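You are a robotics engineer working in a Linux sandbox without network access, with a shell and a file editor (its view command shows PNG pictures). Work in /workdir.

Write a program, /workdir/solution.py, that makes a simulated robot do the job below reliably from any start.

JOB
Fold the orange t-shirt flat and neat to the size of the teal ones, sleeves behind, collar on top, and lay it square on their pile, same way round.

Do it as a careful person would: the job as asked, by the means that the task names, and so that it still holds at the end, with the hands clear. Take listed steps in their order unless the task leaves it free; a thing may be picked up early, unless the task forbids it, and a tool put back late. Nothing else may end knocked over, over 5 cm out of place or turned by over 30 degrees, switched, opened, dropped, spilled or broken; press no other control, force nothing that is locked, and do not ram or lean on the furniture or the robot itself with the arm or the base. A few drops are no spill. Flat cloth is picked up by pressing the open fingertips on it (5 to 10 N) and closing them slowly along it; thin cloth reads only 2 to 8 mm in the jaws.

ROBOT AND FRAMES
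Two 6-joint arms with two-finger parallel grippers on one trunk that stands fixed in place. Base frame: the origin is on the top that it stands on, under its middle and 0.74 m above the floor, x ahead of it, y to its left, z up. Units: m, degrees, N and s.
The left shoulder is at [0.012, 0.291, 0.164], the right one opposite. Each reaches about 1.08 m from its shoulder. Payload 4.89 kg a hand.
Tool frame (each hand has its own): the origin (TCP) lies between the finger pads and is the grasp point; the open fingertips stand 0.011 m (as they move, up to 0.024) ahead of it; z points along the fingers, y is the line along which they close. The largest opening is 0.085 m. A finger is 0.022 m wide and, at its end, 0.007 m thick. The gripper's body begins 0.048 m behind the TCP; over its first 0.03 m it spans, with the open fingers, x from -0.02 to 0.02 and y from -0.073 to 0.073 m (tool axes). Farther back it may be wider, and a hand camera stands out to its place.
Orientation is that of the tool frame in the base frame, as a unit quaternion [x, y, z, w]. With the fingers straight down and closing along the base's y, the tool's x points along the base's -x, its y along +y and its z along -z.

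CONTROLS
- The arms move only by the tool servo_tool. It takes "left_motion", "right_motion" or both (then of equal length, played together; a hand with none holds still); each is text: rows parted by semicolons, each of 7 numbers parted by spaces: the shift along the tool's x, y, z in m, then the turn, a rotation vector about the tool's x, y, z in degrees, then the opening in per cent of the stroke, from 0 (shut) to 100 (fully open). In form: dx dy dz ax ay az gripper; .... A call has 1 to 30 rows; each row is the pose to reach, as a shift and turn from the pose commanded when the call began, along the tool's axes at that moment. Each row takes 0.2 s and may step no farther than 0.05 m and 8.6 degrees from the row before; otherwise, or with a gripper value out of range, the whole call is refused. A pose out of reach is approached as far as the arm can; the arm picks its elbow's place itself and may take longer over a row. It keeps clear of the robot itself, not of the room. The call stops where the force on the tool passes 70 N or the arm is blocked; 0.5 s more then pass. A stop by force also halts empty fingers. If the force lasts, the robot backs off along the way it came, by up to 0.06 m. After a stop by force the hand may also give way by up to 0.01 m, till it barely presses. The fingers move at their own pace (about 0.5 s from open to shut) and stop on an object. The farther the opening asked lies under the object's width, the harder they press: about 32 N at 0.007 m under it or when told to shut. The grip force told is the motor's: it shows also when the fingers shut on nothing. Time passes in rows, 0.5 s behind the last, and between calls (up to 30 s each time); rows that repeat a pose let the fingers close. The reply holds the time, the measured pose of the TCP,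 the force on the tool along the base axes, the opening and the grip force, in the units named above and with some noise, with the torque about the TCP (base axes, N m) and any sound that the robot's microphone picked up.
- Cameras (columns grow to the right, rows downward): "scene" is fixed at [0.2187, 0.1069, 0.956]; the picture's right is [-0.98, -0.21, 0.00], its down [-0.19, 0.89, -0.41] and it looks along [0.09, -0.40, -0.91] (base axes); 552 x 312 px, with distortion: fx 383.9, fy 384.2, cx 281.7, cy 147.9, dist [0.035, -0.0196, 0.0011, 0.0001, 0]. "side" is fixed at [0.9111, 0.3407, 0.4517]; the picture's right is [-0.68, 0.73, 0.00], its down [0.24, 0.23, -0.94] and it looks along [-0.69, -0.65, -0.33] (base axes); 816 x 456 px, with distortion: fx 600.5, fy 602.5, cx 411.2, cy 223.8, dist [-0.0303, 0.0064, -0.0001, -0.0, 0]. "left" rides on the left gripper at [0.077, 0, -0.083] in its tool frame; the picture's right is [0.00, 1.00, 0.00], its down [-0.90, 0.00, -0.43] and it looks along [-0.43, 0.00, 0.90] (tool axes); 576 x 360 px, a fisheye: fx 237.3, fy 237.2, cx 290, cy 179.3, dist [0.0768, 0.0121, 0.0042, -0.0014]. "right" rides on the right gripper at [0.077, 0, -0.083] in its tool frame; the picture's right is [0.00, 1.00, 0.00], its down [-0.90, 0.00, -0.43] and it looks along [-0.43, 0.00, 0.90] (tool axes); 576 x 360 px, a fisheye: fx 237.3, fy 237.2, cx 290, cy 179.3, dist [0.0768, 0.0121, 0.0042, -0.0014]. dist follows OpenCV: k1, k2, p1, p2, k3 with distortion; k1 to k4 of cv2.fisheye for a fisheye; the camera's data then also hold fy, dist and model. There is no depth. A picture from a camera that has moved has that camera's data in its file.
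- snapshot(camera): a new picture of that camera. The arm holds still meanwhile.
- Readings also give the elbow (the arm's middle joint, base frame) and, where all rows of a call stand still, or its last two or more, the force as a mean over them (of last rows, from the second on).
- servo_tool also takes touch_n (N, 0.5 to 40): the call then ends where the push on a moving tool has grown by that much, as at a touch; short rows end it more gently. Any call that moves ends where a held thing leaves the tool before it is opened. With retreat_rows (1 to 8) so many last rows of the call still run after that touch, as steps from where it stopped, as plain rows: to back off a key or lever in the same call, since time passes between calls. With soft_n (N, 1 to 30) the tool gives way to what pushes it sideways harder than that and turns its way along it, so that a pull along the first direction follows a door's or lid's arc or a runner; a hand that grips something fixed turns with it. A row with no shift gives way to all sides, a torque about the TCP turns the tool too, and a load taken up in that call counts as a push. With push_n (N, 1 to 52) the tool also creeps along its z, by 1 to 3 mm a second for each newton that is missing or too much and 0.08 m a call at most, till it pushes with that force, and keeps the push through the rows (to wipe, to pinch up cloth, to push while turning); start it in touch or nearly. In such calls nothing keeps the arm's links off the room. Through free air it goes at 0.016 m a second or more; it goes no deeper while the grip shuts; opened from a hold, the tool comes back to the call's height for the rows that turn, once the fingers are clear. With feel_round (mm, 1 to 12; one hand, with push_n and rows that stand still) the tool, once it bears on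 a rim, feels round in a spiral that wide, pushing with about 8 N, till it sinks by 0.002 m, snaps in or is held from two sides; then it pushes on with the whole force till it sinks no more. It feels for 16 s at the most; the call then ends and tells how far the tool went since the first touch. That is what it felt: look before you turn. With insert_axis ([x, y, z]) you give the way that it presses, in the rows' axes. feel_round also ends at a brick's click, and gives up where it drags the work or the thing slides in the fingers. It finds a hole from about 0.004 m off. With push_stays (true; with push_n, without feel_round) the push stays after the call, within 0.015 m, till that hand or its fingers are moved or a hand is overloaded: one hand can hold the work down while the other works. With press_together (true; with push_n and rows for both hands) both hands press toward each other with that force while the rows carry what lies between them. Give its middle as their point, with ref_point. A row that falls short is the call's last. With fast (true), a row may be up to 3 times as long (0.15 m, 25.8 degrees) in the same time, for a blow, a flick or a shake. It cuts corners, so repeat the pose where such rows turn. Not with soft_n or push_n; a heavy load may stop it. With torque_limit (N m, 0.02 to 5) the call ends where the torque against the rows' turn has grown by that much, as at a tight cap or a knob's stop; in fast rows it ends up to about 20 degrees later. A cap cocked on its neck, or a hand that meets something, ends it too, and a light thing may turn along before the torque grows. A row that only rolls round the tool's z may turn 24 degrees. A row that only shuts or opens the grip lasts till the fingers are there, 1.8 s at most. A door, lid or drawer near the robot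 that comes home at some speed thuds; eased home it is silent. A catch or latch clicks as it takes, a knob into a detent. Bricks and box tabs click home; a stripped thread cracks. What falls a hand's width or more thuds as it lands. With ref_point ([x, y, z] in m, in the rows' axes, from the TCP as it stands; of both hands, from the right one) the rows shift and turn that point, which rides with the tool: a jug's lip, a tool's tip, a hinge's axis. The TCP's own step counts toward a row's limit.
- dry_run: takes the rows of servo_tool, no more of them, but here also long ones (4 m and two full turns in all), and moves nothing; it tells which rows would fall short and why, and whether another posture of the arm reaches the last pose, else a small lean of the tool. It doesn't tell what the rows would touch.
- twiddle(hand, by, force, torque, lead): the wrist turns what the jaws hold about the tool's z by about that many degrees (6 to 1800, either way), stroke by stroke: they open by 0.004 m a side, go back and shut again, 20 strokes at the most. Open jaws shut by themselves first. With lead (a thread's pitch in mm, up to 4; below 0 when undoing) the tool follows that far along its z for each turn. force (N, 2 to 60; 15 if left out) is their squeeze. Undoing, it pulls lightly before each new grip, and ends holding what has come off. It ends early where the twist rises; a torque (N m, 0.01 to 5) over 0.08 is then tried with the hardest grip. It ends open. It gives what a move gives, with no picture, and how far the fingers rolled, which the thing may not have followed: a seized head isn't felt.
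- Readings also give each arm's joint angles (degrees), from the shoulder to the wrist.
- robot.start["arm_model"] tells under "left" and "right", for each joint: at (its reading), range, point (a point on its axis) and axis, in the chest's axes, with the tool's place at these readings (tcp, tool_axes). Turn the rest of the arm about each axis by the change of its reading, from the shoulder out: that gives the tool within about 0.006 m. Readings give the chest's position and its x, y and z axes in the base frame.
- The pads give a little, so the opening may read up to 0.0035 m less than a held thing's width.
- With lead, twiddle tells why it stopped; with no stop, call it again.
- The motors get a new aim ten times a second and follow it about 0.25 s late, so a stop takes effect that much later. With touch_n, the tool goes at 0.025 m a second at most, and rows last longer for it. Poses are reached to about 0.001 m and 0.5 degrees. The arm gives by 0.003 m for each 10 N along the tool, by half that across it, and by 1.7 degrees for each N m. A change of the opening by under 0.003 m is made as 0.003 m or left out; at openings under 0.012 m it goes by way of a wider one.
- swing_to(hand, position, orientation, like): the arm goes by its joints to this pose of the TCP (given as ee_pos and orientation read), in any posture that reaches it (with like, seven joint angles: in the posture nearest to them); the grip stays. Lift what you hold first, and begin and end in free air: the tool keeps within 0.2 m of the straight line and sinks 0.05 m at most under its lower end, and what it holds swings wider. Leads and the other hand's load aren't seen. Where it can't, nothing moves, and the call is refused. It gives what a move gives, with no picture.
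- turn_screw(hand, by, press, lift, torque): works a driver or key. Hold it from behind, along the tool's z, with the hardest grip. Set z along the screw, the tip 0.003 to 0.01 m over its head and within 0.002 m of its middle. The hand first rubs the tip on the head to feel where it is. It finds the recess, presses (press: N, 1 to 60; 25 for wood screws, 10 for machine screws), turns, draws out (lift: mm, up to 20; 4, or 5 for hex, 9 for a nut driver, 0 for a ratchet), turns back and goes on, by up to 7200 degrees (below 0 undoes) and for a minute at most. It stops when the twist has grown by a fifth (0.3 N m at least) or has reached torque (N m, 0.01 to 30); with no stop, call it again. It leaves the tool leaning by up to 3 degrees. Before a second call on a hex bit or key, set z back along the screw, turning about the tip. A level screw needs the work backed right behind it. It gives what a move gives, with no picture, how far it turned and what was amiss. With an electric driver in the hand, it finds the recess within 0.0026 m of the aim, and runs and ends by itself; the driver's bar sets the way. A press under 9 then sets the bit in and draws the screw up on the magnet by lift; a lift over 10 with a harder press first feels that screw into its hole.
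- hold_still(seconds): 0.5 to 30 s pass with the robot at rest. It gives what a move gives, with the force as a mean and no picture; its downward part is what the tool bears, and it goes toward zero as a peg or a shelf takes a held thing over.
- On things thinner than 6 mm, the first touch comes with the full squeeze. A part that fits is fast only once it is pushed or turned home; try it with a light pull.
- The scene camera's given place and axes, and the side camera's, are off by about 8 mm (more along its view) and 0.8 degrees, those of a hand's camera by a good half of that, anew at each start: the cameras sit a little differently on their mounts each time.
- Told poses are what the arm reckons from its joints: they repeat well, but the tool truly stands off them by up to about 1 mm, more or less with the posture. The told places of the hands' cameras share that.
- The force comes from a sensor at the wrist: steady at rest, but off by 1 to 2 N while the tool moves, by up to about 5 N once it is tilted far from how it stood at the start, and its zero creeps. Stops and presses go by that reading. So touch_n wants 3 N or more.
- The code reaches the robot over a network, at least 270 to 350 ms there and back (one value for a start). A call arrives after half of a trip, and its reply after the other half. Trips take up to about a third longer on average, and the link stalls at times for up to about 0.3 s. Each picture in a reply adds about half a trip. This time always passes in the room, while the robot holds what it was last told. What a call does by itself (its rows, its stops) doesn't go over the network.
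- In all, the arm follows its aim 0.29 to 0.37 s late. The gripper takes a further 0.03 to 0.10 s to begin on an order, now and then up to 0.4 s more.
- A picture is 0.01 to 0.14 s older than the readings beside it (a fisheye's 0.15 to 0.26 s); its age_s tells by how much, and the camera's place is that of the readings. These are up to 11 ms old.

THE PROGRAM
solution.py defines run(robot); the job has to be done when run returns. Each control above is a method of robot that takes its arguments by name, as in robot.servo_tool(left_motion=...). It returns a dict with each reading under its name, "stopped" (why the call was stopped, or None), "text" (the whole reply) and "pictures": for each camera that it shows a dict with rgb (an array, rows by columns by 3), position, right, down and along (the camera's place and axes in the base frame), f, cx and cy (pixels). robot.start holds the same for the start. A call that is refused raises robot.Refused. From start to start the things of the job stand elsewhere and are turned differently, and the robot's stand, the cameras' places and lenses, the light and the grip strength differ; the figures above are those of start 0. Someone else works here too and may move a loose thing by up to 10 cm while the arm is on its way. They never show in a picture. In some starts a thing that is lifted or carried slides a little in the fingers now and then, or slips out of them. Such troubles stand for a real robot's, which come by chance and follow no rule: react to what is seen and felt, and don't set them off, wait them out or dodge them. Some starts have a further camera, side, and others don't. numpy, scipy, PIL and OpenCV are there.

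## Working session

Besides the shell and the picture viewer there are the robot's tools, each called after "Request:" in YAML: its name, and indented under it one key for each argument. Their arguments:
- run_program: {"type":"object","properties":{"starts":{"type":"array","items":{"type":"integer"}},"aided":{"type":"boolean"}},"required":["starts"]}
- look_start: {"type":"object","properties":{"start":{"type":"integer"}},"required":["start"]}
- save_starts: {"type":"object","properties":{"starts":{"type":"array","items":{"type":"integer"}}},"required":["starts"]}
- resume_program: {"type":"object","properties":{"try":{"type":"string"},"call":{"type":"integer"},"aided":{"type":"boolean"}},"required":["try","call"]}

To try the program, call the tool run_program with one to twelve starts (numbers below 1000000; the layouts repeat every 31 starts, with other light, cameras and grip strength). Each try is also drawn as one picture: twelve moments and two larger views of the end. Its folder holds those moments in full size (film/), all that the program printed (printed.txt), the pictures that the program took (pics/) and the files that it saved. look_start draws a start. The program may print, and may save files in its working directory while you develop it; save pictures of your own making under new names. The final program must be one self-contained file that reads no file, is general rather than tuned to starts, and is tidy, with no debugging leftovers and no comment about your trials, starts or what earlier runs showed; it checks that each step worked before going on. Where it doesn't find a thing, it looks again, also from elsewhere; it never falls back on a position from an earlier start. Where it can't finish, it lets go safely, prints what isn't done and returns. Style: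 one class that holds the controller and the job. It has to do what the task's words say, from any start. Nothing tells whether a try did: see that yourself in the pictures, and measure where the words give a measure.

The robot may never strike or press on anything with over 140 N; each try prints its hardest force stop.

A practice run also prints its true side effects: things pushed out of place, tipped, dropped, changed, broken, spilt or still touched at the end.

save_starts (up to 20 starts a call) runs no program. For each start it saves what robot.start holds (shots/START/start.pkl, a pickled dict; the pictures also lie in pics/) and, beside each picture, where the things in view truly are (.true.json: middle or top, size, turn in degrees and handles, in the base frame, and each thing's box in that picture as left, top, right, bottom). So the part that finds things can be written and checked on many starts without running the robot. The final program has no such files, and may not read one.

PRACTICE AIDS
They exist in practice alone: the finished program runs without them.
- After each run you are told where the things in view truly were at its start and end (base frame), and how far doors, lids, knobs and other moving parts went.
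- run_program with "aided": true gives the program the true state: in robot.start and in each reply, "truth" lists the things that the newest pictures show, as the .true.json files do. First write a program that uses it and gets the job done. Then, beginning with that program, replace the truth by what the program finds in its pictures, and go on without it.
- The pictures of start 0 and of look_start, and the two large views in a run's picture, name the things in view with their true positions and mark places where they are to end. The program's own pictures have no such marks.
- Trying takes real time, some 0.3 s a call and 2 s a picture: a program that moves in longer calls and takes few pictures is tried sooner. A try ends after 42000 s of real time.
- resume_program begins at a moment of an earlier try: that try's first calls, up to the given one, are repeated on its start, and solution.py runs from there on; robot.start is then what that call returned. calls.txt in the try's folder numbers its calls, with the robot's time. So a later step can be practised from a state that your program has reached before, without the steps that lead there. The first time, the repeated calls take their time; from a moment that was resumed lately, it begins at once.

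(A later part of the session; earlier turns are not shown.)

View /workdir/dev/m_scene.png

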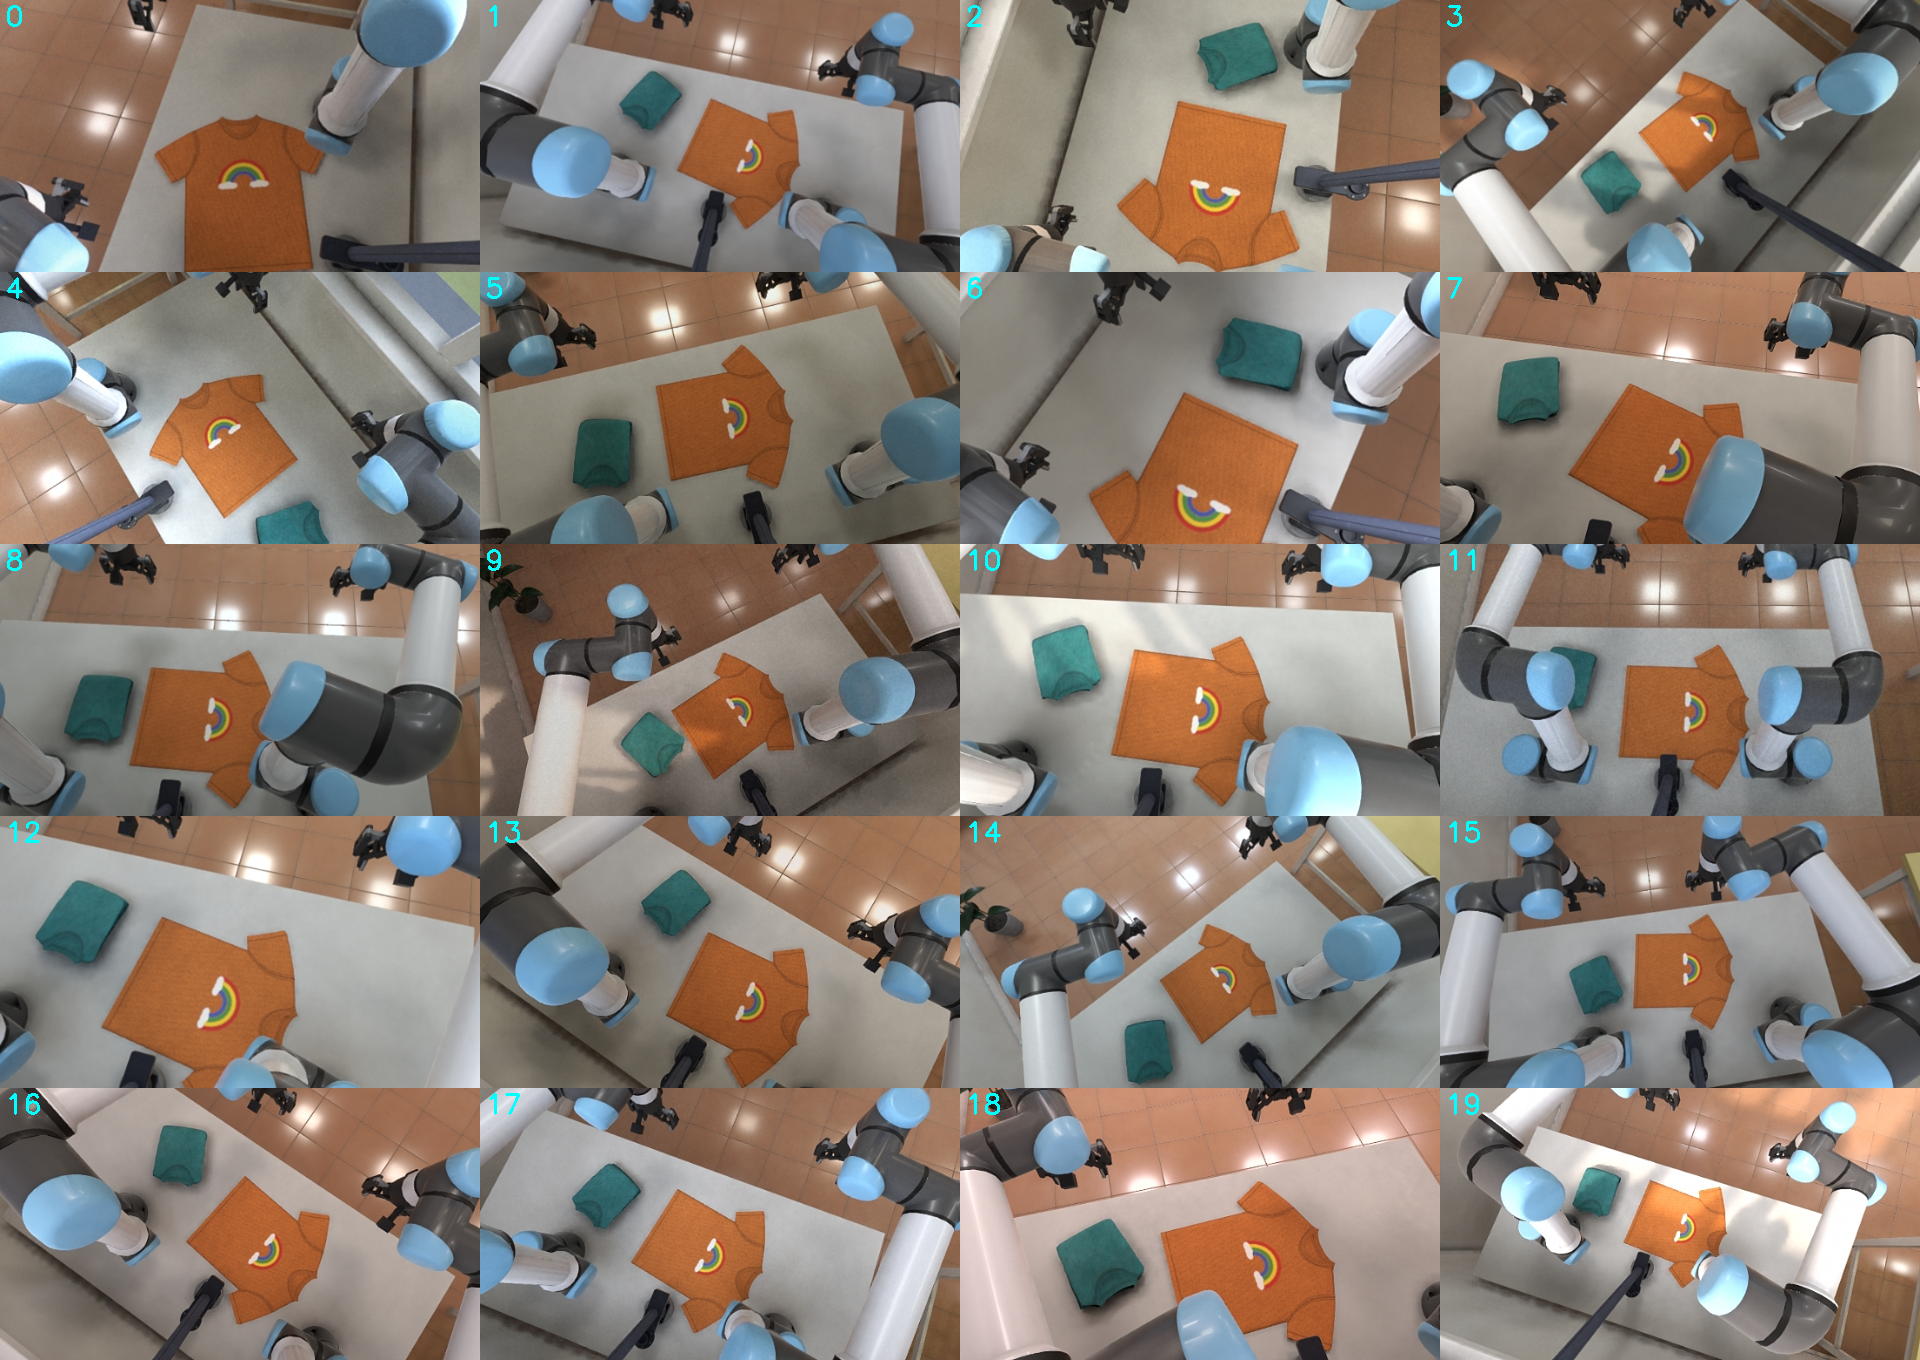

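View /workdir/dev/m_side.png

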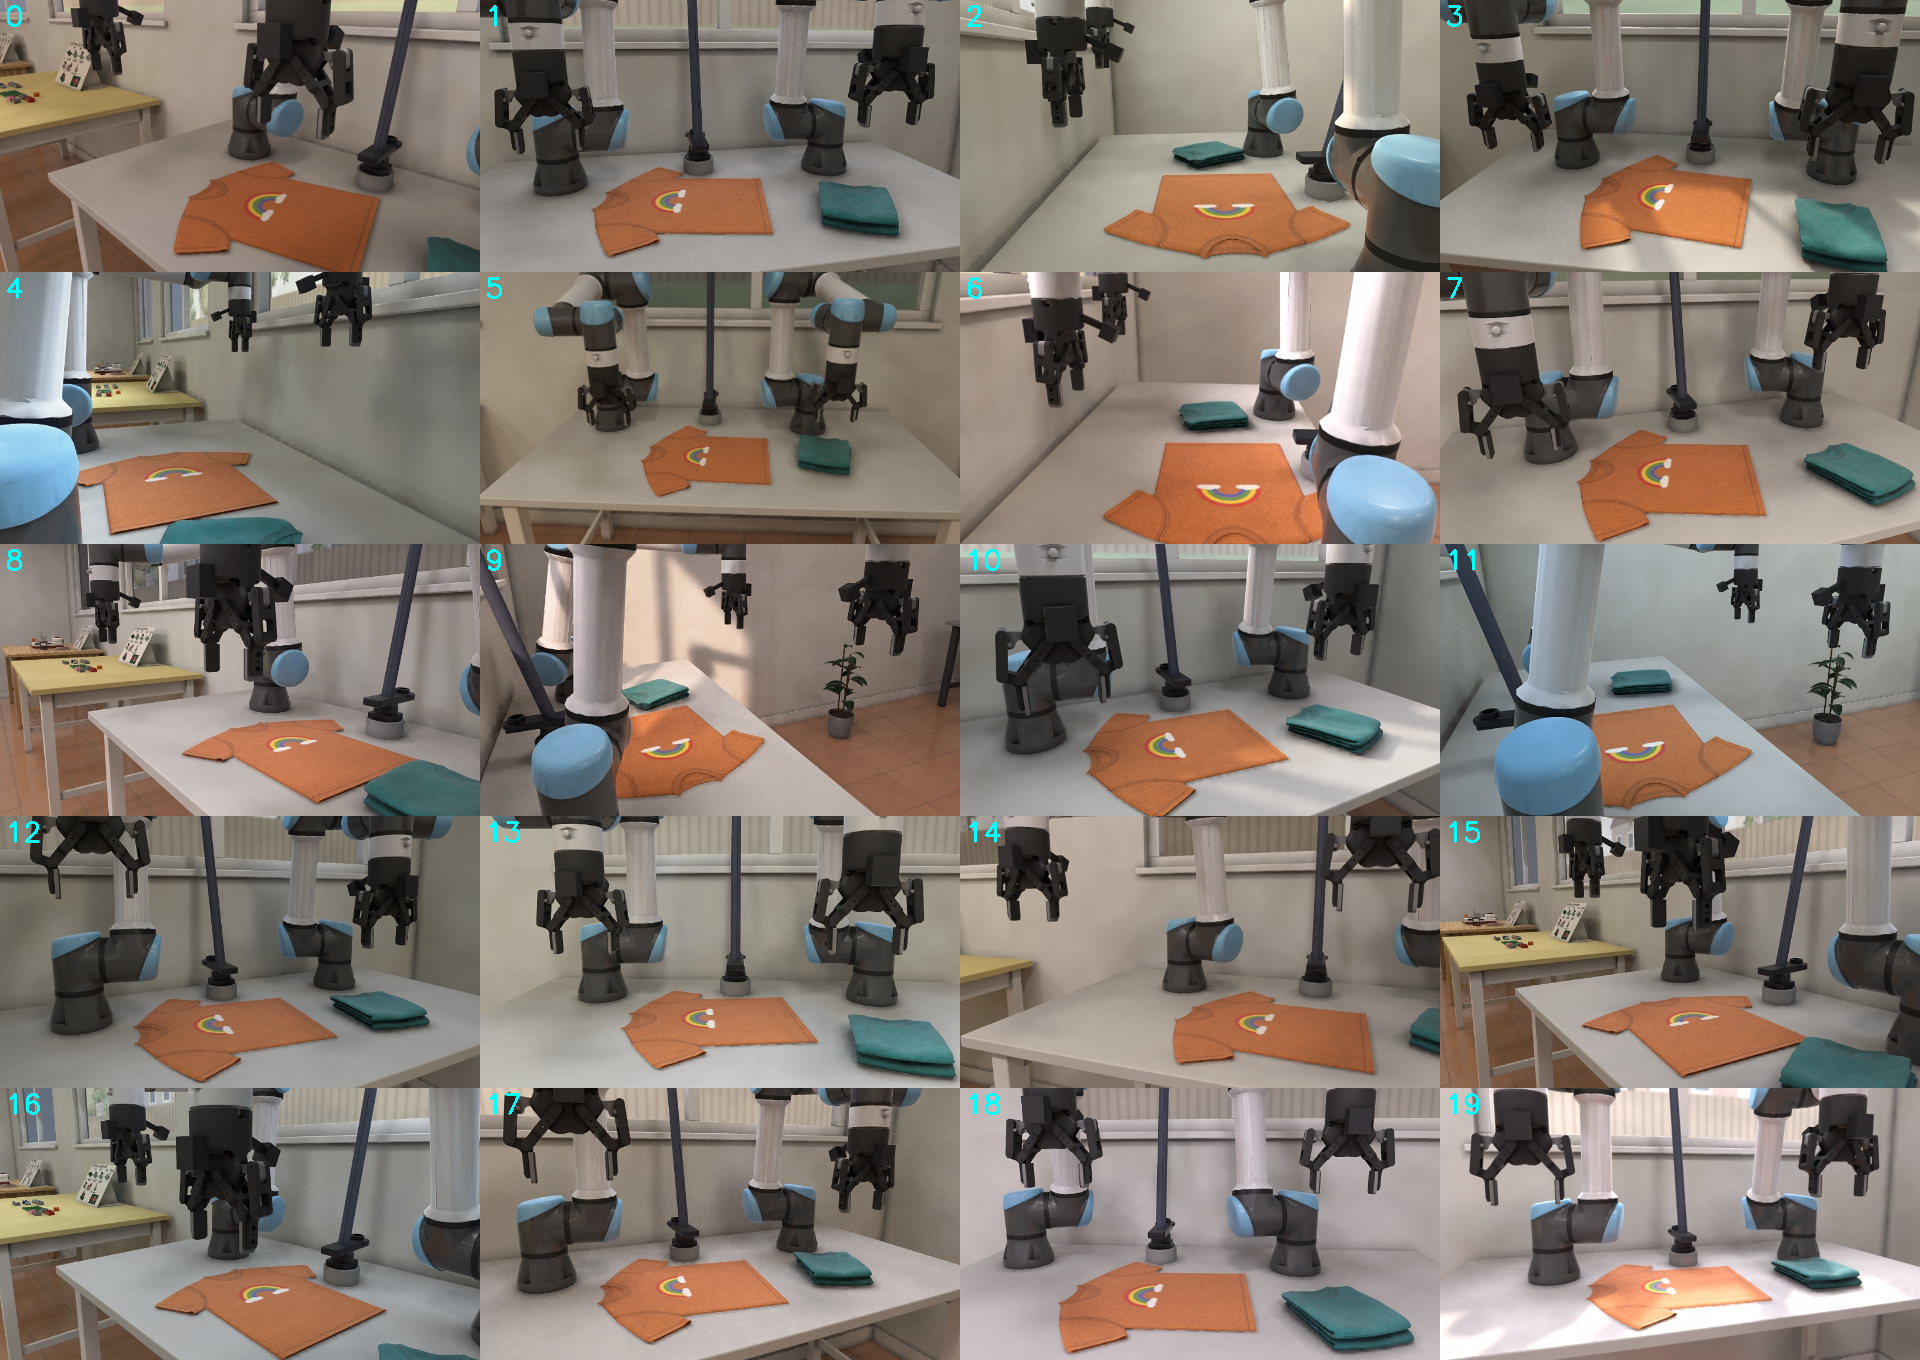

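Request:
look_start:
  start: 6

```text
t: 0.0
left_ee_pos: [0.5117, 0.2306, 0.2682]
left_orientation: [0.0, 1.0, 0.0, 0.0]
left_ft_force: [0.0, 0.0, 0.0]
left_ft_torque: [0.0, 0.0, 0.0]
left_grip_width: 0.0852
left_grasp_force: 0.1
left_joint angles: [6.9, -1.8, 0.0, 103.3, 101.6, 90.0, 6.9]
left_elbow: [0.046, 0.4149, 0.5891]
right_ee_pos: [0.5383, -0.1598, 0.3112]
right_orientation: [0.002, 1.0, 0.001, 0.001]
right_ft_force: [0.0, 0.0, 0.0]
right_ft_torque: [0.0, 0.0, 0.0]
right_grip_width: 0.0852
right_grasp_force: 0.0
right_joint angles: [14.3, 4.9, 0.0, 90.1, 95.1, 90.0, 14.5]
right_elbow: [0.0941, -0.404, 0.5871]
chest position: [0.0001, -0.0, 0.1641]
chest axes: [[1.0, -0.0002, 0.0], [0.0002, 1.0, 0.0], [0.0, 0.0, 1.0]]
pictures: runs/002_start6/pics/000_scene.png, runs/002_start6/pics/000_right.png, runs/002_start6/pics/000_left.png, runs/002_start6/pics/000_side.png
```

View /workdir/runs/002_start6/pics/000_scene.png

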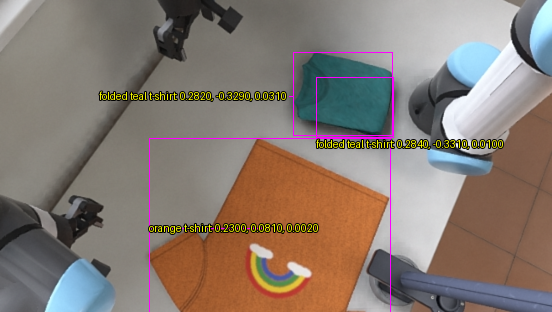

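```bash
cd /workdir; python3 -c "
import cv2
a=cv2.imread('shots/13/pics/000_side.png')[150:456,200:816]
b=cv2.imread('shots/18/pics/000_side.png')[150:456,200:816]
import numpy as np
cv2.imwrite('dev/a.png',cv2.resize(np.vstack([a,b]),None,fx=2,fy=2,interpolation=cv2.INTER_CUBIC))
"; cat runs/002_start6/pics/*scene.json; ls runs/002_start6/*
```

```text
{"position": [0.2235, 0.1479, 0.9648], "right": [-0.8833, -0.4689, 0.0], "down": [-0.4453, 0.8389, -0.313], "along": [0.1468, -0.2765, -0.9497], "f": 433.0, "cx": 281.7, "cy": 147.9, "fy": 433.3, "dist": [0.035, -0.0196, 0.0011, 0.0001, 0], "model": "radial", "age_s": 0.023}000_left.json
000_left.png
000_right.json
000_right.png
000_scene.json
000_scene.png
000_side.json
000_side.png
```

View /workdir/dev/a.png

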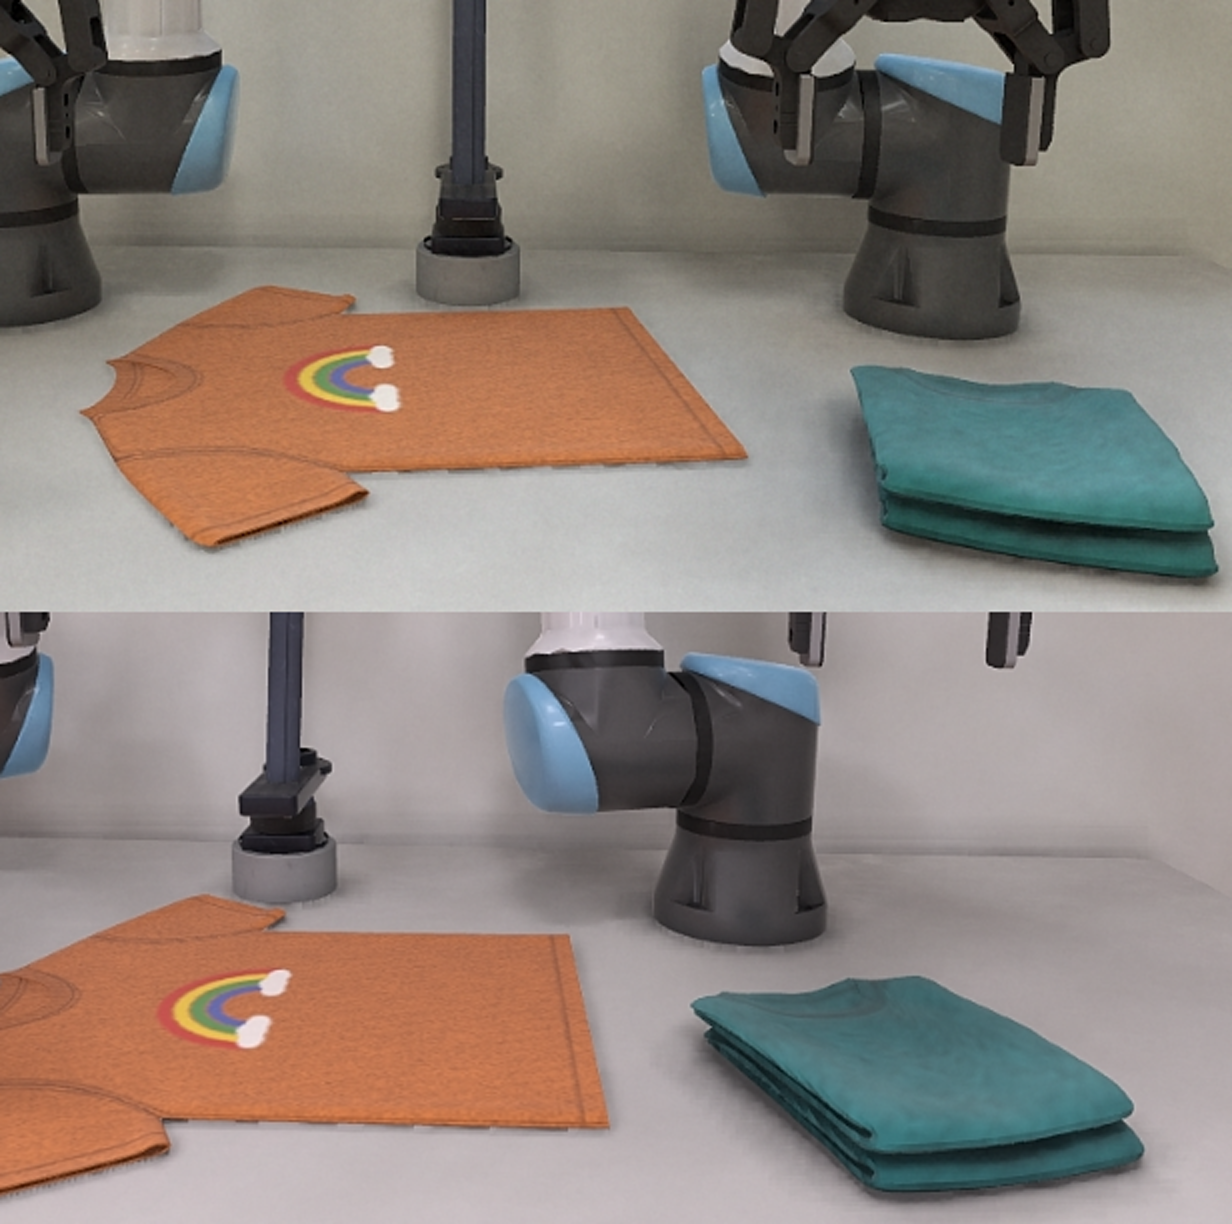

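```bash
cd /workdir; cat > dev/cam.py <<'E'
import numpy as np, cv2, json, pickle, glob
def project(pic, P):
    P=np.asarray(P,float); d=P-np.asarray(pic['position'])
    x,y,z=d@np.asarray(pic['right']),d@np.asarray(pic['down']),d@np.asarray(pic['along'])
    k=np.asarray(pic['dist'])
    if pic['model']=='fisheye':
        r=np.hypot(x,y)+1e-12; t=np.arctan2(r,z); t2=t*t
        s=t*(1+t2*(k[0]+t2*(k[1]+t2*(k[2]+t2*k[3]))))/r
        a,b=x*s,y*s; ok=t<1.15
    else:
        zz=np.maximum(z,1e-3); a,b=x/zz,y/zz; r2=a*a+b*b
        s=1+r2*(k[0]+r2*(k[1]+r2*k[4]))
        a,b=a*s+2*k[2]*a*b+k[3]*(r2+2*a*a), b*s+k[2]*(r2+2*b*b)+2*k[3]*a*b
        ok=(z>0.01)&(r2<1.2)
    u=pic['f']*a+pic['cx']; v=pic['fy']*b+pic['cy']
    return np.where(ok,u,-1e4),np.where(ok,v,-1e4)
def ortho(pic,z=0.003,x0=-0.3,x1=0.8,y0=-0.8,y1=0.8,res=0.002):
    xs=np.arange(x1,x0,-res); ys=np.arange(y1,y0,-res)
    X,Y=np.meshgrid(xs,ys,indexing='ij')
    u,v=project(pic,np.dstack([X,Y,np.full_like(X,z)]))
    return cv2.remap(pic['rgb'],u.astype(np.float32),v.astype(np.float32),cv2.INTER_LINEAR)
def load(png):
    p=json.load(open(png[:-4]+'.json')); p['rgb']=cv2.imread(png)[...,::-1].copy(); return p
def grid(im,x1=0.8,y1=0.8,res=0.002,step=0.1):
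    im=im.copy()
    for x in np.arange(-1,1,step):
        r=int(round((x1-x)/res))
        if 0<=r<im.shape[0]: im[r]=im[r]*0.6+np.array([255,255,255])*0.4*(1 if abs(x)>1e-6 else 0); cv2.putText(im,'%.1f'%x,(0,r-2),0,0.35,(255,255,0),1)
    for y in np.arange(-1,1,step):
        c=int(round((y1-y)/res))
        if 0<=c<im.shape[1]: im[:,c]=im[:,c]*0.6+np.array([255,255,255])*0.4*(1 if abs(y)>1e-6 else 0); cv2.putText(im,'%.1f'%y,(c+2,10),0,0.35,(255,255,0),1)
    return im
E
python3 -c "
import sys; sys.path.insert(0,'dev')
from cam import *
ims=[]
for i in [0,1,2,4,5,6,7,14,18]:
    s=pickle.load(open(f'shots/{i}/start.pkl','rb'))
    im=grid(ortho(s['pictures']['scene'],res=0.003,x1=0.9,y1=0.9,y0=-0.9),x1=.9,y1=.9,res=0.003); cv2.putText(im,str(i),(25,45),0,0.9,(0,255,255),2); ims.append(im)
cv2.imwrite('dev/a.png',np.vstack([np.hstack(ims[r*3:r*3+3]) for r in range(3)])[...,::-1])
"
```

```text
(no output)
```

View /workdir/dev/a.png

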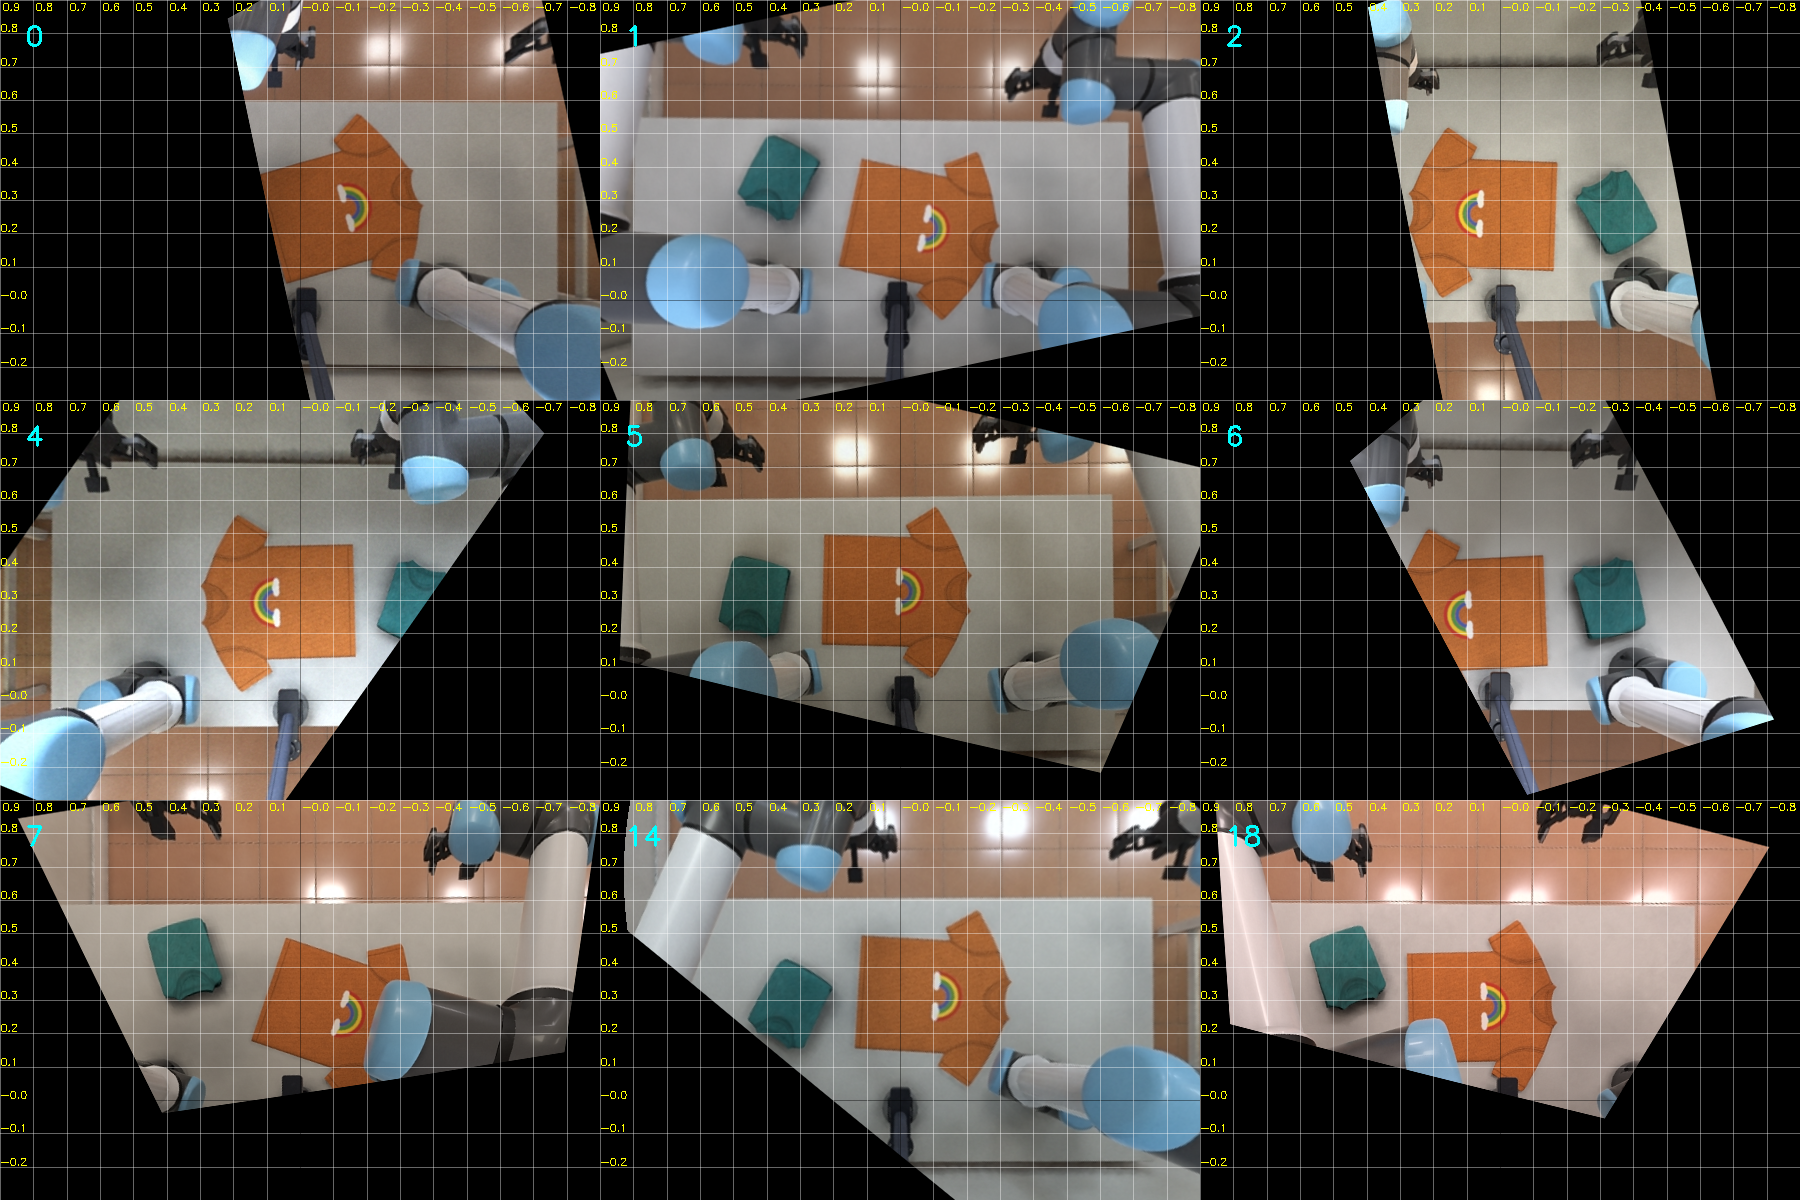

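```bash
cd /workdir; cat > dev/lib.py <<'E'
import numpy as np, cv2, time, pickle
from scipy.spatial.transform import Rotation as Rot, Slerp
HANDS=('left','right')
UP=np.array([0,0,1.0])
def unit(v):
    v=np.asarray(v,float); return v/np.linalg.norm(v)
def v3(p,z): return np.array([p[0],p[1],z],float)
def down(cam):
    """fingers down, camera on the side of the direction cam"""
    x=unit([cam[0],cam[1],0]); z=-UP
    return Rot.from_matrix(np.column_stack([x,np.cross(z,x),z]))
def lean(R,towards,deg):
    """fingers swung from down towards the horizontal direction"""
    ax=np.cross(-UP,unit([towards[0],towards[1],0]))
    return Rot.from_rotvec(ax*np.radians(deg))*R
class Base:
    def __init__(s,robot):
        s.r=robot; s.grip={}; s.n=0; s.take(robot.start); s.t0=time.time()
        for h in HANDS: s.grip[h]=100.0 if s.last[h+'_grip_width']>0.08 else (0.0 if s.last[h+'_grip_width']<0.02 else s.last[h+'_grip_width']/0.00085)
    def take(s,rep):
        s.last=rep
        if rep.get('truth'): s.truth=rep['truth']
        return rep
    def pos(s,h): return np.array(s.last[h+'_ee_pos'],float)
    def rot(s,h): return Rot.from_quat(s.last[h+'_orientation'])
    def show(s,tag):
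        L=s.last
        print('%-12s t=%.1f real=%.0f'%(tag,L['t'],time.time()-s.t0),'stop=%s'%L.get('stopped'),*['| %s p=%s F=%s w=%.4f g=%.0f'%(h[0],np.round(L[h+'_ee_pos'],4),np.round(L[h+'_ft_force'],1),L[h+'_grip_width'],L[h+'_grasp_force']) for h in HANDS])
    def rows(s,h,poses):
        p0,R0=s.pos(h),s.rot(h); out=[]
        for p,R,g in poses:
            d=R0.inv().apply(p-p0); a=np.degrees((R0.inv()*R).as_rotvec())
            out.append('%.5f %.5f %.5f %.3f %.3f %.3f %.1f'%(*d,*a,g))
        return '; '.join(out)
    def play(s,paths,**kw):
        n=len(next(iter(paths.values())))
        k=int(np.ceil(n/30)); size=int(np.ceil(n/k))
        for i in range(0,n,size):
            args={h+'_motion':s.rows(h,p[i:i+size]) for h,p in paths.items()}
            s.take(s.r.servo_tool(**args,**kw))
            for h,p in paths.items(): s.grip[h]=p[i:i+size][-1][2]
            if s.last['stopped']: print('STOPPED',s.last['stopped']); return False
        return True
    def move(s,ways,step=0.04,turn=7.5,**kw):
        """ways: hand -> list of (p,R[,grip]) waypoints, equal counts"""
        cur={h:(s.pos(h),s.rot(h),s.grip[h]) for h in ways}; paths={h:[] for h in ways}
        for i in range(len(next(iter(ways.values())))):
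            nxt={}
            for h in ways:
                w=ways[h][i]; nxt[h]=(np.asarray(w[0],float),w[1] if w[1] is not None else cur[h][1],w[2] if len(w)>2 else cur[h][2])
            n=max(1,*[int(np.ceil(max(np.linalg.norm(nxt[h][0]-cur[h][0])/step,np.degrees((cur[h][1].inv()*nxt[h][1]).magnitude())/turn)-1e-6)) for h in ways])
            for h in ways:
                a,b=cur[h],nxt[h]; rv=(a[1].inv()*b[1]).as_rotvec()
                for j in range(1,n+1):
                    f=j/n; paths[h].append((a[0]+f*(b[0]-a[0]),a[1]*Rot.from_rotvec(rv*f),a[2]+f*(b[2]-a[2])))
            cur=nxt
        return s.play(paths,**kw)
    def snap(s,*cams):
        out={}
        for c in cams:
            try: rep=s.r.snapshot(camera=c)
            except s.r.Refused as e: print('refused',e); continue
            out[c]=rep['pictures'][c]
            if rep.get('truth'): s.truth=rep['truth']
        return out
    def shirt_truth(s):
        return [t for t in s.truth if t['name'].startswith('orange')][0]
E
cat > dev/e1.py <<'E'
def run(robot):
    s=Base(robot); T=s.shirt_truth(); print(T)
    oc=np.array(T['own_corners']); o=(oc[0]+oc[1])/2; u=unit(v3(np.array(T['neck'])-o,0)); v=np.cross(UP,u)
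    if v[0]<0: v=-v
    hem,top=('left','right') if u[1]<0 else ('right','left')
    R={hem:down(-u),top:down(u)}
    P={hem:v3(o+0.02*u+0.09*v,0),top:v3(o+0.41*u+0.09*v,0)}
    s.move({h:[(P[h]+UP*0.25,R[h],100)] for h in HANDS}); s.show('look'); print(s.last['text']); print(s.last.keys(), s.last['pictures'].keys())
    s.snap('left','right')
    s.move({h:[(P[h]+UP*0.04,R[h],45)] for h in HANDS}); s.show('above')
    for h in HANDS:
        s.move({h:[(P[h]+UP*0.01,R[h],45)]},step=0.004,touch_n=4); s.show('touch')
    s.play({h:[(s.pos(h),R[h],45)]*3+[(s.pos(h),R[h],g) for g in np.linspace(45,0,12)]+[(s.pos(h),R[h],0)]*2 for h in HANDS},push_n=7); s.show('pinch'); print(s.last['text'])
    s.snap('left','right','side')
    s.move({h:[(P[h]+UP*0.12-v*0.02,R[h],0)] for h in HANDS},step=0.02); s.show('lift')
    s.snap('left','right','side')
    s.move({h:[(P[h]+UP*0.38,R[h],0)] for h in HANDS},step=0.025); s.show('lift2')
    s.snap('left','right','side')
    print(s.shirt_truth())
E
cat dev/lib.py dev/e1.py > solution.py
```

```text
(no output)
```

Request:
run_program:
  starts: [5]
  aided: true

```text
start 5: the program ran to its end; ended at 26 s after 18 calls; force stops 0; side effects: rainbow tee is still touched; picture: runs/003_start5/film.png
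truly, at the start (base frame, m): orange t-shirt middle [0.322, 0.004, 0.002], its own corners (two of the hem, then the upper outer ends) [[0.497, 0.229, 0.002], [0.164, 0.242, 0.002], [0.065, -0.1, 0.002], [0.568, -0.118, 0.002]], the middle of its top edge [0.314, -0.199, 0.002], 100% lying open; folded teal t-shirt middle [0.303, 0.432, 0.031], turned 77.0 degrees; folded teal t-shirt middle [0.307, 0.442, 0.01], turned 74.0 degrees
truly, at the end (base frame, m): orange t-shirt middle [0.409, -0.002, 0.247], its own corners (two of the hem, then the upper outer ends) [[0.429, 0.231, 0.303], [0.43, 0.224, 0.118], [0.392, -0.115, 0.032], [0.421, -0.118, 0.211]], the middle of its top edge [0.405, -0.204, 0.283], 12% lying open; folded teal t-shirt middle [0.303, 0.432, 0.031], turned 77.0 degrees; folded teal t-shirt middle [0.307, 0.442, 0.01], turned 74.0 degrees
ool changed by as much as was asked; the commanded pose now lies on the row's line, as far along as the tool got | l p=[0.4196 0.2119 0.0253] F=[-0.2 -0.4  2.3] w=0.0379 g=0 | r p=[ 0.4042 -0.1776  0.0405] F=[ 0.3 -0.1  0.4] w=0.0389 g=0
STOPPED stopped in row 6 (right hand): the force on the tool changed by as much as was asked; the commanded pose now lies on the row's line, as far along as the tool got
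touch        t=10.7 real=37 stop=stopped in row 6 (right hand): the force on the tool changed by as much as was asked; the commanded pose now lies on the row's line, as far along as the tool got | l p=[0.4196 0.2119 0.0257] F=[-0.6 -0.1  1.2] w=0.0379 g=1 | r p=[ 0.4047 -0.1774  0.0249] F=[-0.2  0.   2. ] w=0.0389 g=0
pinch        t=16.4 real=104 stop=None | l p=[0.42   0.2116 0.0266] F=[ 0.6 -0.3  6.1] w=0.0032 g=29 | r p=[ 0.4056 -0.1775  0.0264] F=[-1.8  0.   6.6] w=0.0040 g=19
t: 16.4
left_ee_pos: [0.42, 0.2116, 0.0266]
left_orientation: [0.72, 0.694, 0.001, 0.002]
left_ft_force: [0.6, -0.3, 6.1]
left_mean force: [-0.31, -0.06, 7.06]
left_ft_torque: [0.05, -0.04, 0.0]
left_grip_width: 0.0032
left_grasp_force: 29.3
left_joint angles: [11.3, 8.3, 0.0, 135.5, 144.0, 89.9, -80.8]
left_elbow: [0.1189, 0.4011, 0.5849]
right_ee_pos: [0.4056, -0.1775, 0.0264]
right_orientation: [-0.694, 0.72, -0.002, -0.001]
right_ft_force: [-1.8, 0.0, 6.6]
right_mean force: [-0.61, -0.07, 7.23]
right_ft_torque: [0.05, -0.04, 0.0]
right_grip_width: 0.004
right_grasp_force: 18.6
right_joint angles: [16.7, 9.2, 0.0, 134.4, 143.5, 90.2, -71.1]
right_elbow: [0.123, -0.3939, 0.5839]
left joints allow a turn about the tool's z of: [90.0, -250.0]
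right joints allow a turn about the tool's z of: [240.0, -100.0]
chest position: [0.0002, -0.0001, 0.1639]
chest axes: [[1.0, 0.0, 0.0002], [0.0, 1.0, 0.0], [-0.0002, 0.0, 1.0]]
lift         t=19.8 real=148 stop=None | l p=[0.3997 0.2134 0.118 ] F=[-0.3 -0.7 -0.6] w=0.0032 g=28 | r p=[ 0.3837 -0.1769  0.1177] F=[ 0.3  0.5 -0.3] w=0.0036 g=18
lift2        t=24.4 real=208 stop=None | l p=[0.4198 0.2109 0.3795] F=[-0.2 -0.5 -0.4] w=0.0032 g=28 | r p=[ 0.4043 -0.1791  0.3797] F=[ 0.4  0.3 -0.4] w=0.0036 g=18
{'name': 'orange t-shirt', 'centre': [0.409, -0.003, 0.247], 'corners': [[0.398, -0.219, 0.337], [0.403, -0.22, 0.229], [0.44, 0.223, 0.117], [0.412, 0.228, 0.308]], 'top_z': 0.37, 'own_corners': [[0.429, 0.231, 0.303], [0.428, 0.224, 0.118], [0.393, -0.115, 0.032], [0.421, -0.118, 0.211]], 'lies_open': 0.12, 'neck': [0.405, -0.204, 0.283]}
```

```bash
cd /workdir; ls runs/003_start5 runs/003_start5/pics; cat runs/003_start5/calls.txt | cut -c1-150; head -50 runs/003_start5/printed.txt | cut -c1-400 | tail -n +2 | head -32
```

```text
runs/003_start5:
calls.txt
film
film.png
pics
printed.txt
solution.py

runs/003_start5/pics:
000_left.json
000_left.png
000_right.json
000_right.png
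000_scene.json
000_scene.png
000_side.json
000_side.png
002_left.json
002_left.png
003_right.json
003_right.png
010_left.json
010_left.png
011_right.json
011_right.png
012_side.json
012_side.png
014_left.json
014_left.png
015_right.json
015_right.png
016_side.json
016_side.png
019_left.json
019_left.png
020_right.json
020_right.png
021_side.json
021_side.png
1 3.4 s servo_tool
2 3.8 s snapshot
3 4.2 s snapshot
4 6.5 s servo_tool
5 8.6 s servo_tool
6 10.7 s servo_tool
7 16.4 s servo_tool
8 16.7 s snapshot
9 17.2 s snapshot
10 17.7 s snapshot
11 19.8 s servo_tool
12 20.1 s snapshot
13 20.6 s snapshot
14 21.1 s snapshot
15 24.4 s servo_tool
16 24.7 s snapshot
17 25.1 s snapshot
18 25.6 s snapshot
look         t=3.4 real=2 stop=None | l p=[0.4194 0.2118 0.2504] F=[ 0.1 -0.1 -0.1] w=0.0852 g=0 | r p=[ 0.4047 -0.178   0.2498] F=[ 0.4 -0.3  0.7] w=0.0852 g=0
t: 3.4
left_ee_pos: [0.4194, 0.2118, 0.2504]
left_orientation: [0.721, 0.693, 0.002, 0.001]
left_ft_force: [0.1, -0.1, -0.1]
left_ft_torque: [0.03, 0.03, -0.01]
left_grip_width: 0.0852
left_grasp_force: 0.1
left_joint angles: [11.4, -12.2, 0.0, 115.1, 103.2, 90.2, -80.9]
left_elbow: [-0.029, 0.431, 0.5791]
right_ee_pos: [0.4047, -0.178, 0.2498]
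right_orientation: [-0.693, 0.721, 0.0, 0.001]
right_ft_force: [0.4, -0.3, 0.7]
right_ft_torque: [0.04, 0.04, -0.01]
right_grip_width: 0.0852
right_grasp_force: 0.2
right_joint angles: [16.5, -11.3, 0.0, 114.4, 103.3, 90.0, -71.2]
right_elbow: [-0.022, -0.437, 0.5812]
left joints allow a turn about the tool's z of: [90.0, -250.0]
right joints allow a turn about the tool's z of: [240.0, -100.0]
chest position: [0.0002, -0.0001, 0.1639]
chest axes: [[1.0, 0.0, 0.0], [0.0, 1.0, 0.0], [0.0, 0.0, 1.0]]
dict_keys(['stopped', 'text', 't', 'left_ee_pos', 'left_orientation', 'left_ft_force', 'left_ft_torque', 'left_grip_width', 'left_grasp_force', 'left_joint angles', 'left_elbow', 'right_ee_pos', 'right_orientation', 'right_ft_force', 'right_ft_torque', 'right_grip_width', 'right_grasp_force', 'right_joint angles', 'right_elbow', "left joints allow a turn about the tool's z of", "right joints allow
above        t=6.5 real=6 stop=None | l p=[0.419 0.212 0.039] F=[-0.2  0.   0.1] w=0.0379 g=0 | r p=[ 0.4041 -0.1776  0.0401] F=[ 0.2 -0.3  0.3] w=0.0389 g=0
STOPPED stopped in row 6 (left hand): the force on the tool changed by as much as was asked; the commanded pose now lies on the row's line, as far along as the tool got
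touch        t=8.6 real=17 stop=stopped in row 6 (left hand): the force on the tool changed by as much as was asked; the commanded pose now lies on the row's line, as far along as the tool got | l p=[0.4196 0.2119 0.0253] F=[-0.2 -0.4  2.3] w=0.0379 g=0 | r p=[ 0.4042 -0.1776  0.0405] F=[ 0.3 -0.1  0.4] w=0.0389 g=0
STOPPED stopped in row 6 (right hand): the force on the tool changed by as much as was asked; the commanded pose now lies on the row's line, as far along as the tool got
touch        t=10.7 real=37 stop=stopped in row 6 (right hand): the force on the tool changed by as much as was asked; the commanded pose now lies on the row's line, as far along as the tool got | l p=[0.4196 0.2119 0.0257] F=[-0.6 -0.1  1.2] w=0.0379 g=1 | r p=[ 0.4047 -0.1774  0.0249] F=[-0.2  0.   2. ] w=0.0389 g=0
pinch        t=16.4 real=104 stop=None | l p=[0.42   0.2116 0.0266] F=[ 0.6 -0.3  6.1] w=0.0032 g=29 | r p=[ 0.4056 -0.1775  0.0264] F=[-1.8  0.   6.6] w=0.0040 g=19
t: 16.4
left_ee_pos: [0.42, 0.2116, 0.0266]
left_orientation: [0.72, 0.694, 0.001, 0.002]
```

View /workdir/runs/003_start5/film.png

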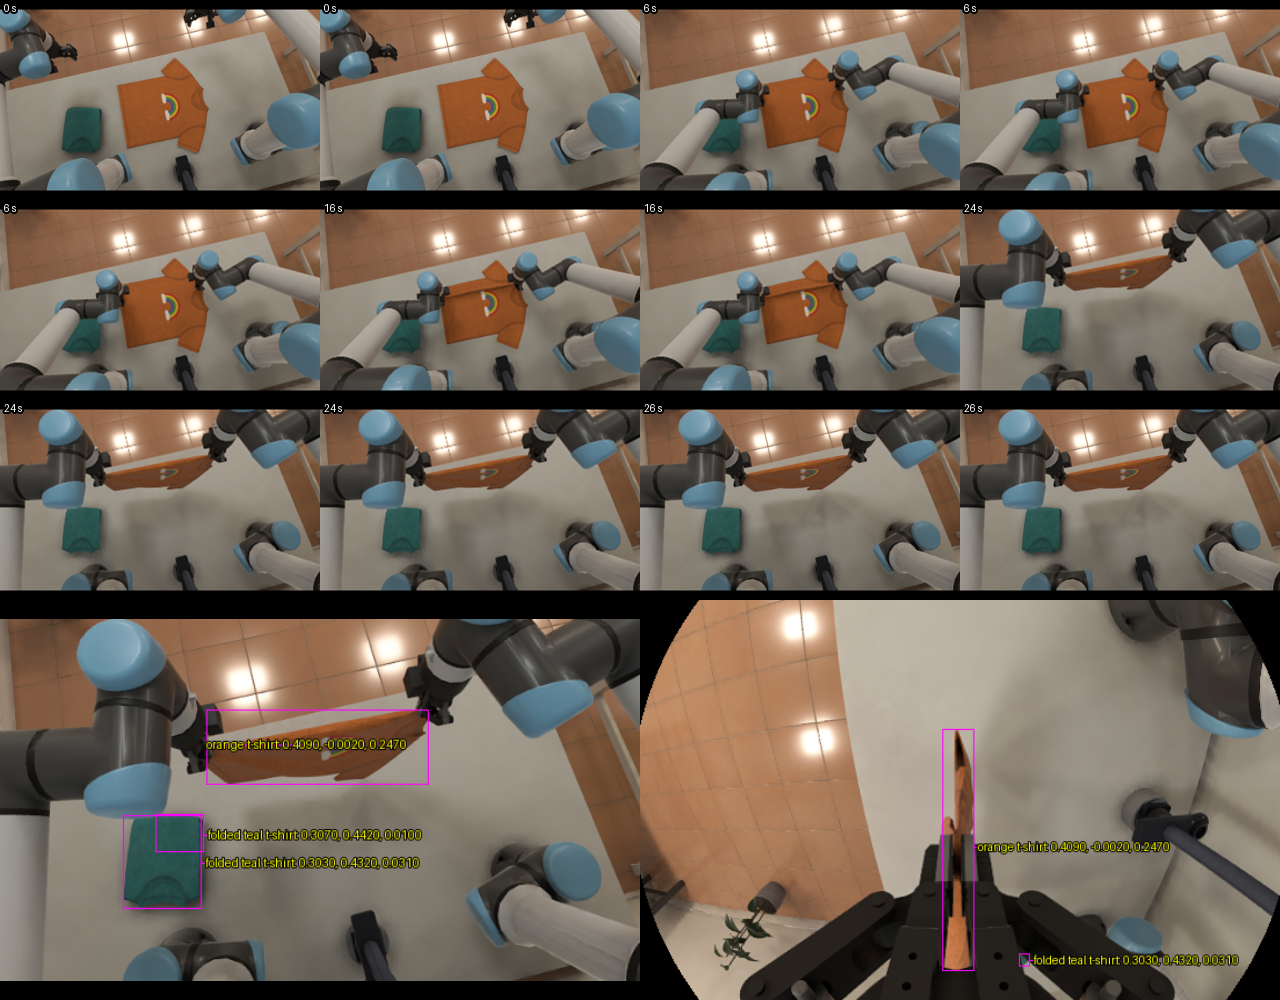

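```bash
cd /workdir; cat > dev/sheet.py <<'E'
import sys,cv2,numpy as np,glob
# usage: sheet.py rundir cols width pattern...
d=sys.argv[1]; cols=int(sys.argv[2]); W=int(sys.argv[3]); fs=[]
for p in sys.argv[4:]: fs+=sorted(glob.glob(f'{d}/pics/{p}.png'))
ims=[]
for f in fs:
    im=cv2.imread(f); im=cv2.resize(im,(W,int(W*0.6)),interpolation=cv2.INTER_AREA if W<im.shape[1] else cv2.INTER_CUBIC); cv2.putText(im,f.split('/')[-1][:-4],(5,18),0,0.6,(255,255,0),2); ims.append(im)
while len(ims)%cols: ims.append(ims[0]*0)
cv2.imwrite('dev/a.png',np.vstack([np.hstack(ims[i:i+cols]) for i in range(0,len(ims),cols)]))
E
python3 dev/sheet.py runs/003_start5 3 600 002* 003* 010* 011* 012* 014* 015* 016* 021*
```

```text
(no output)
```

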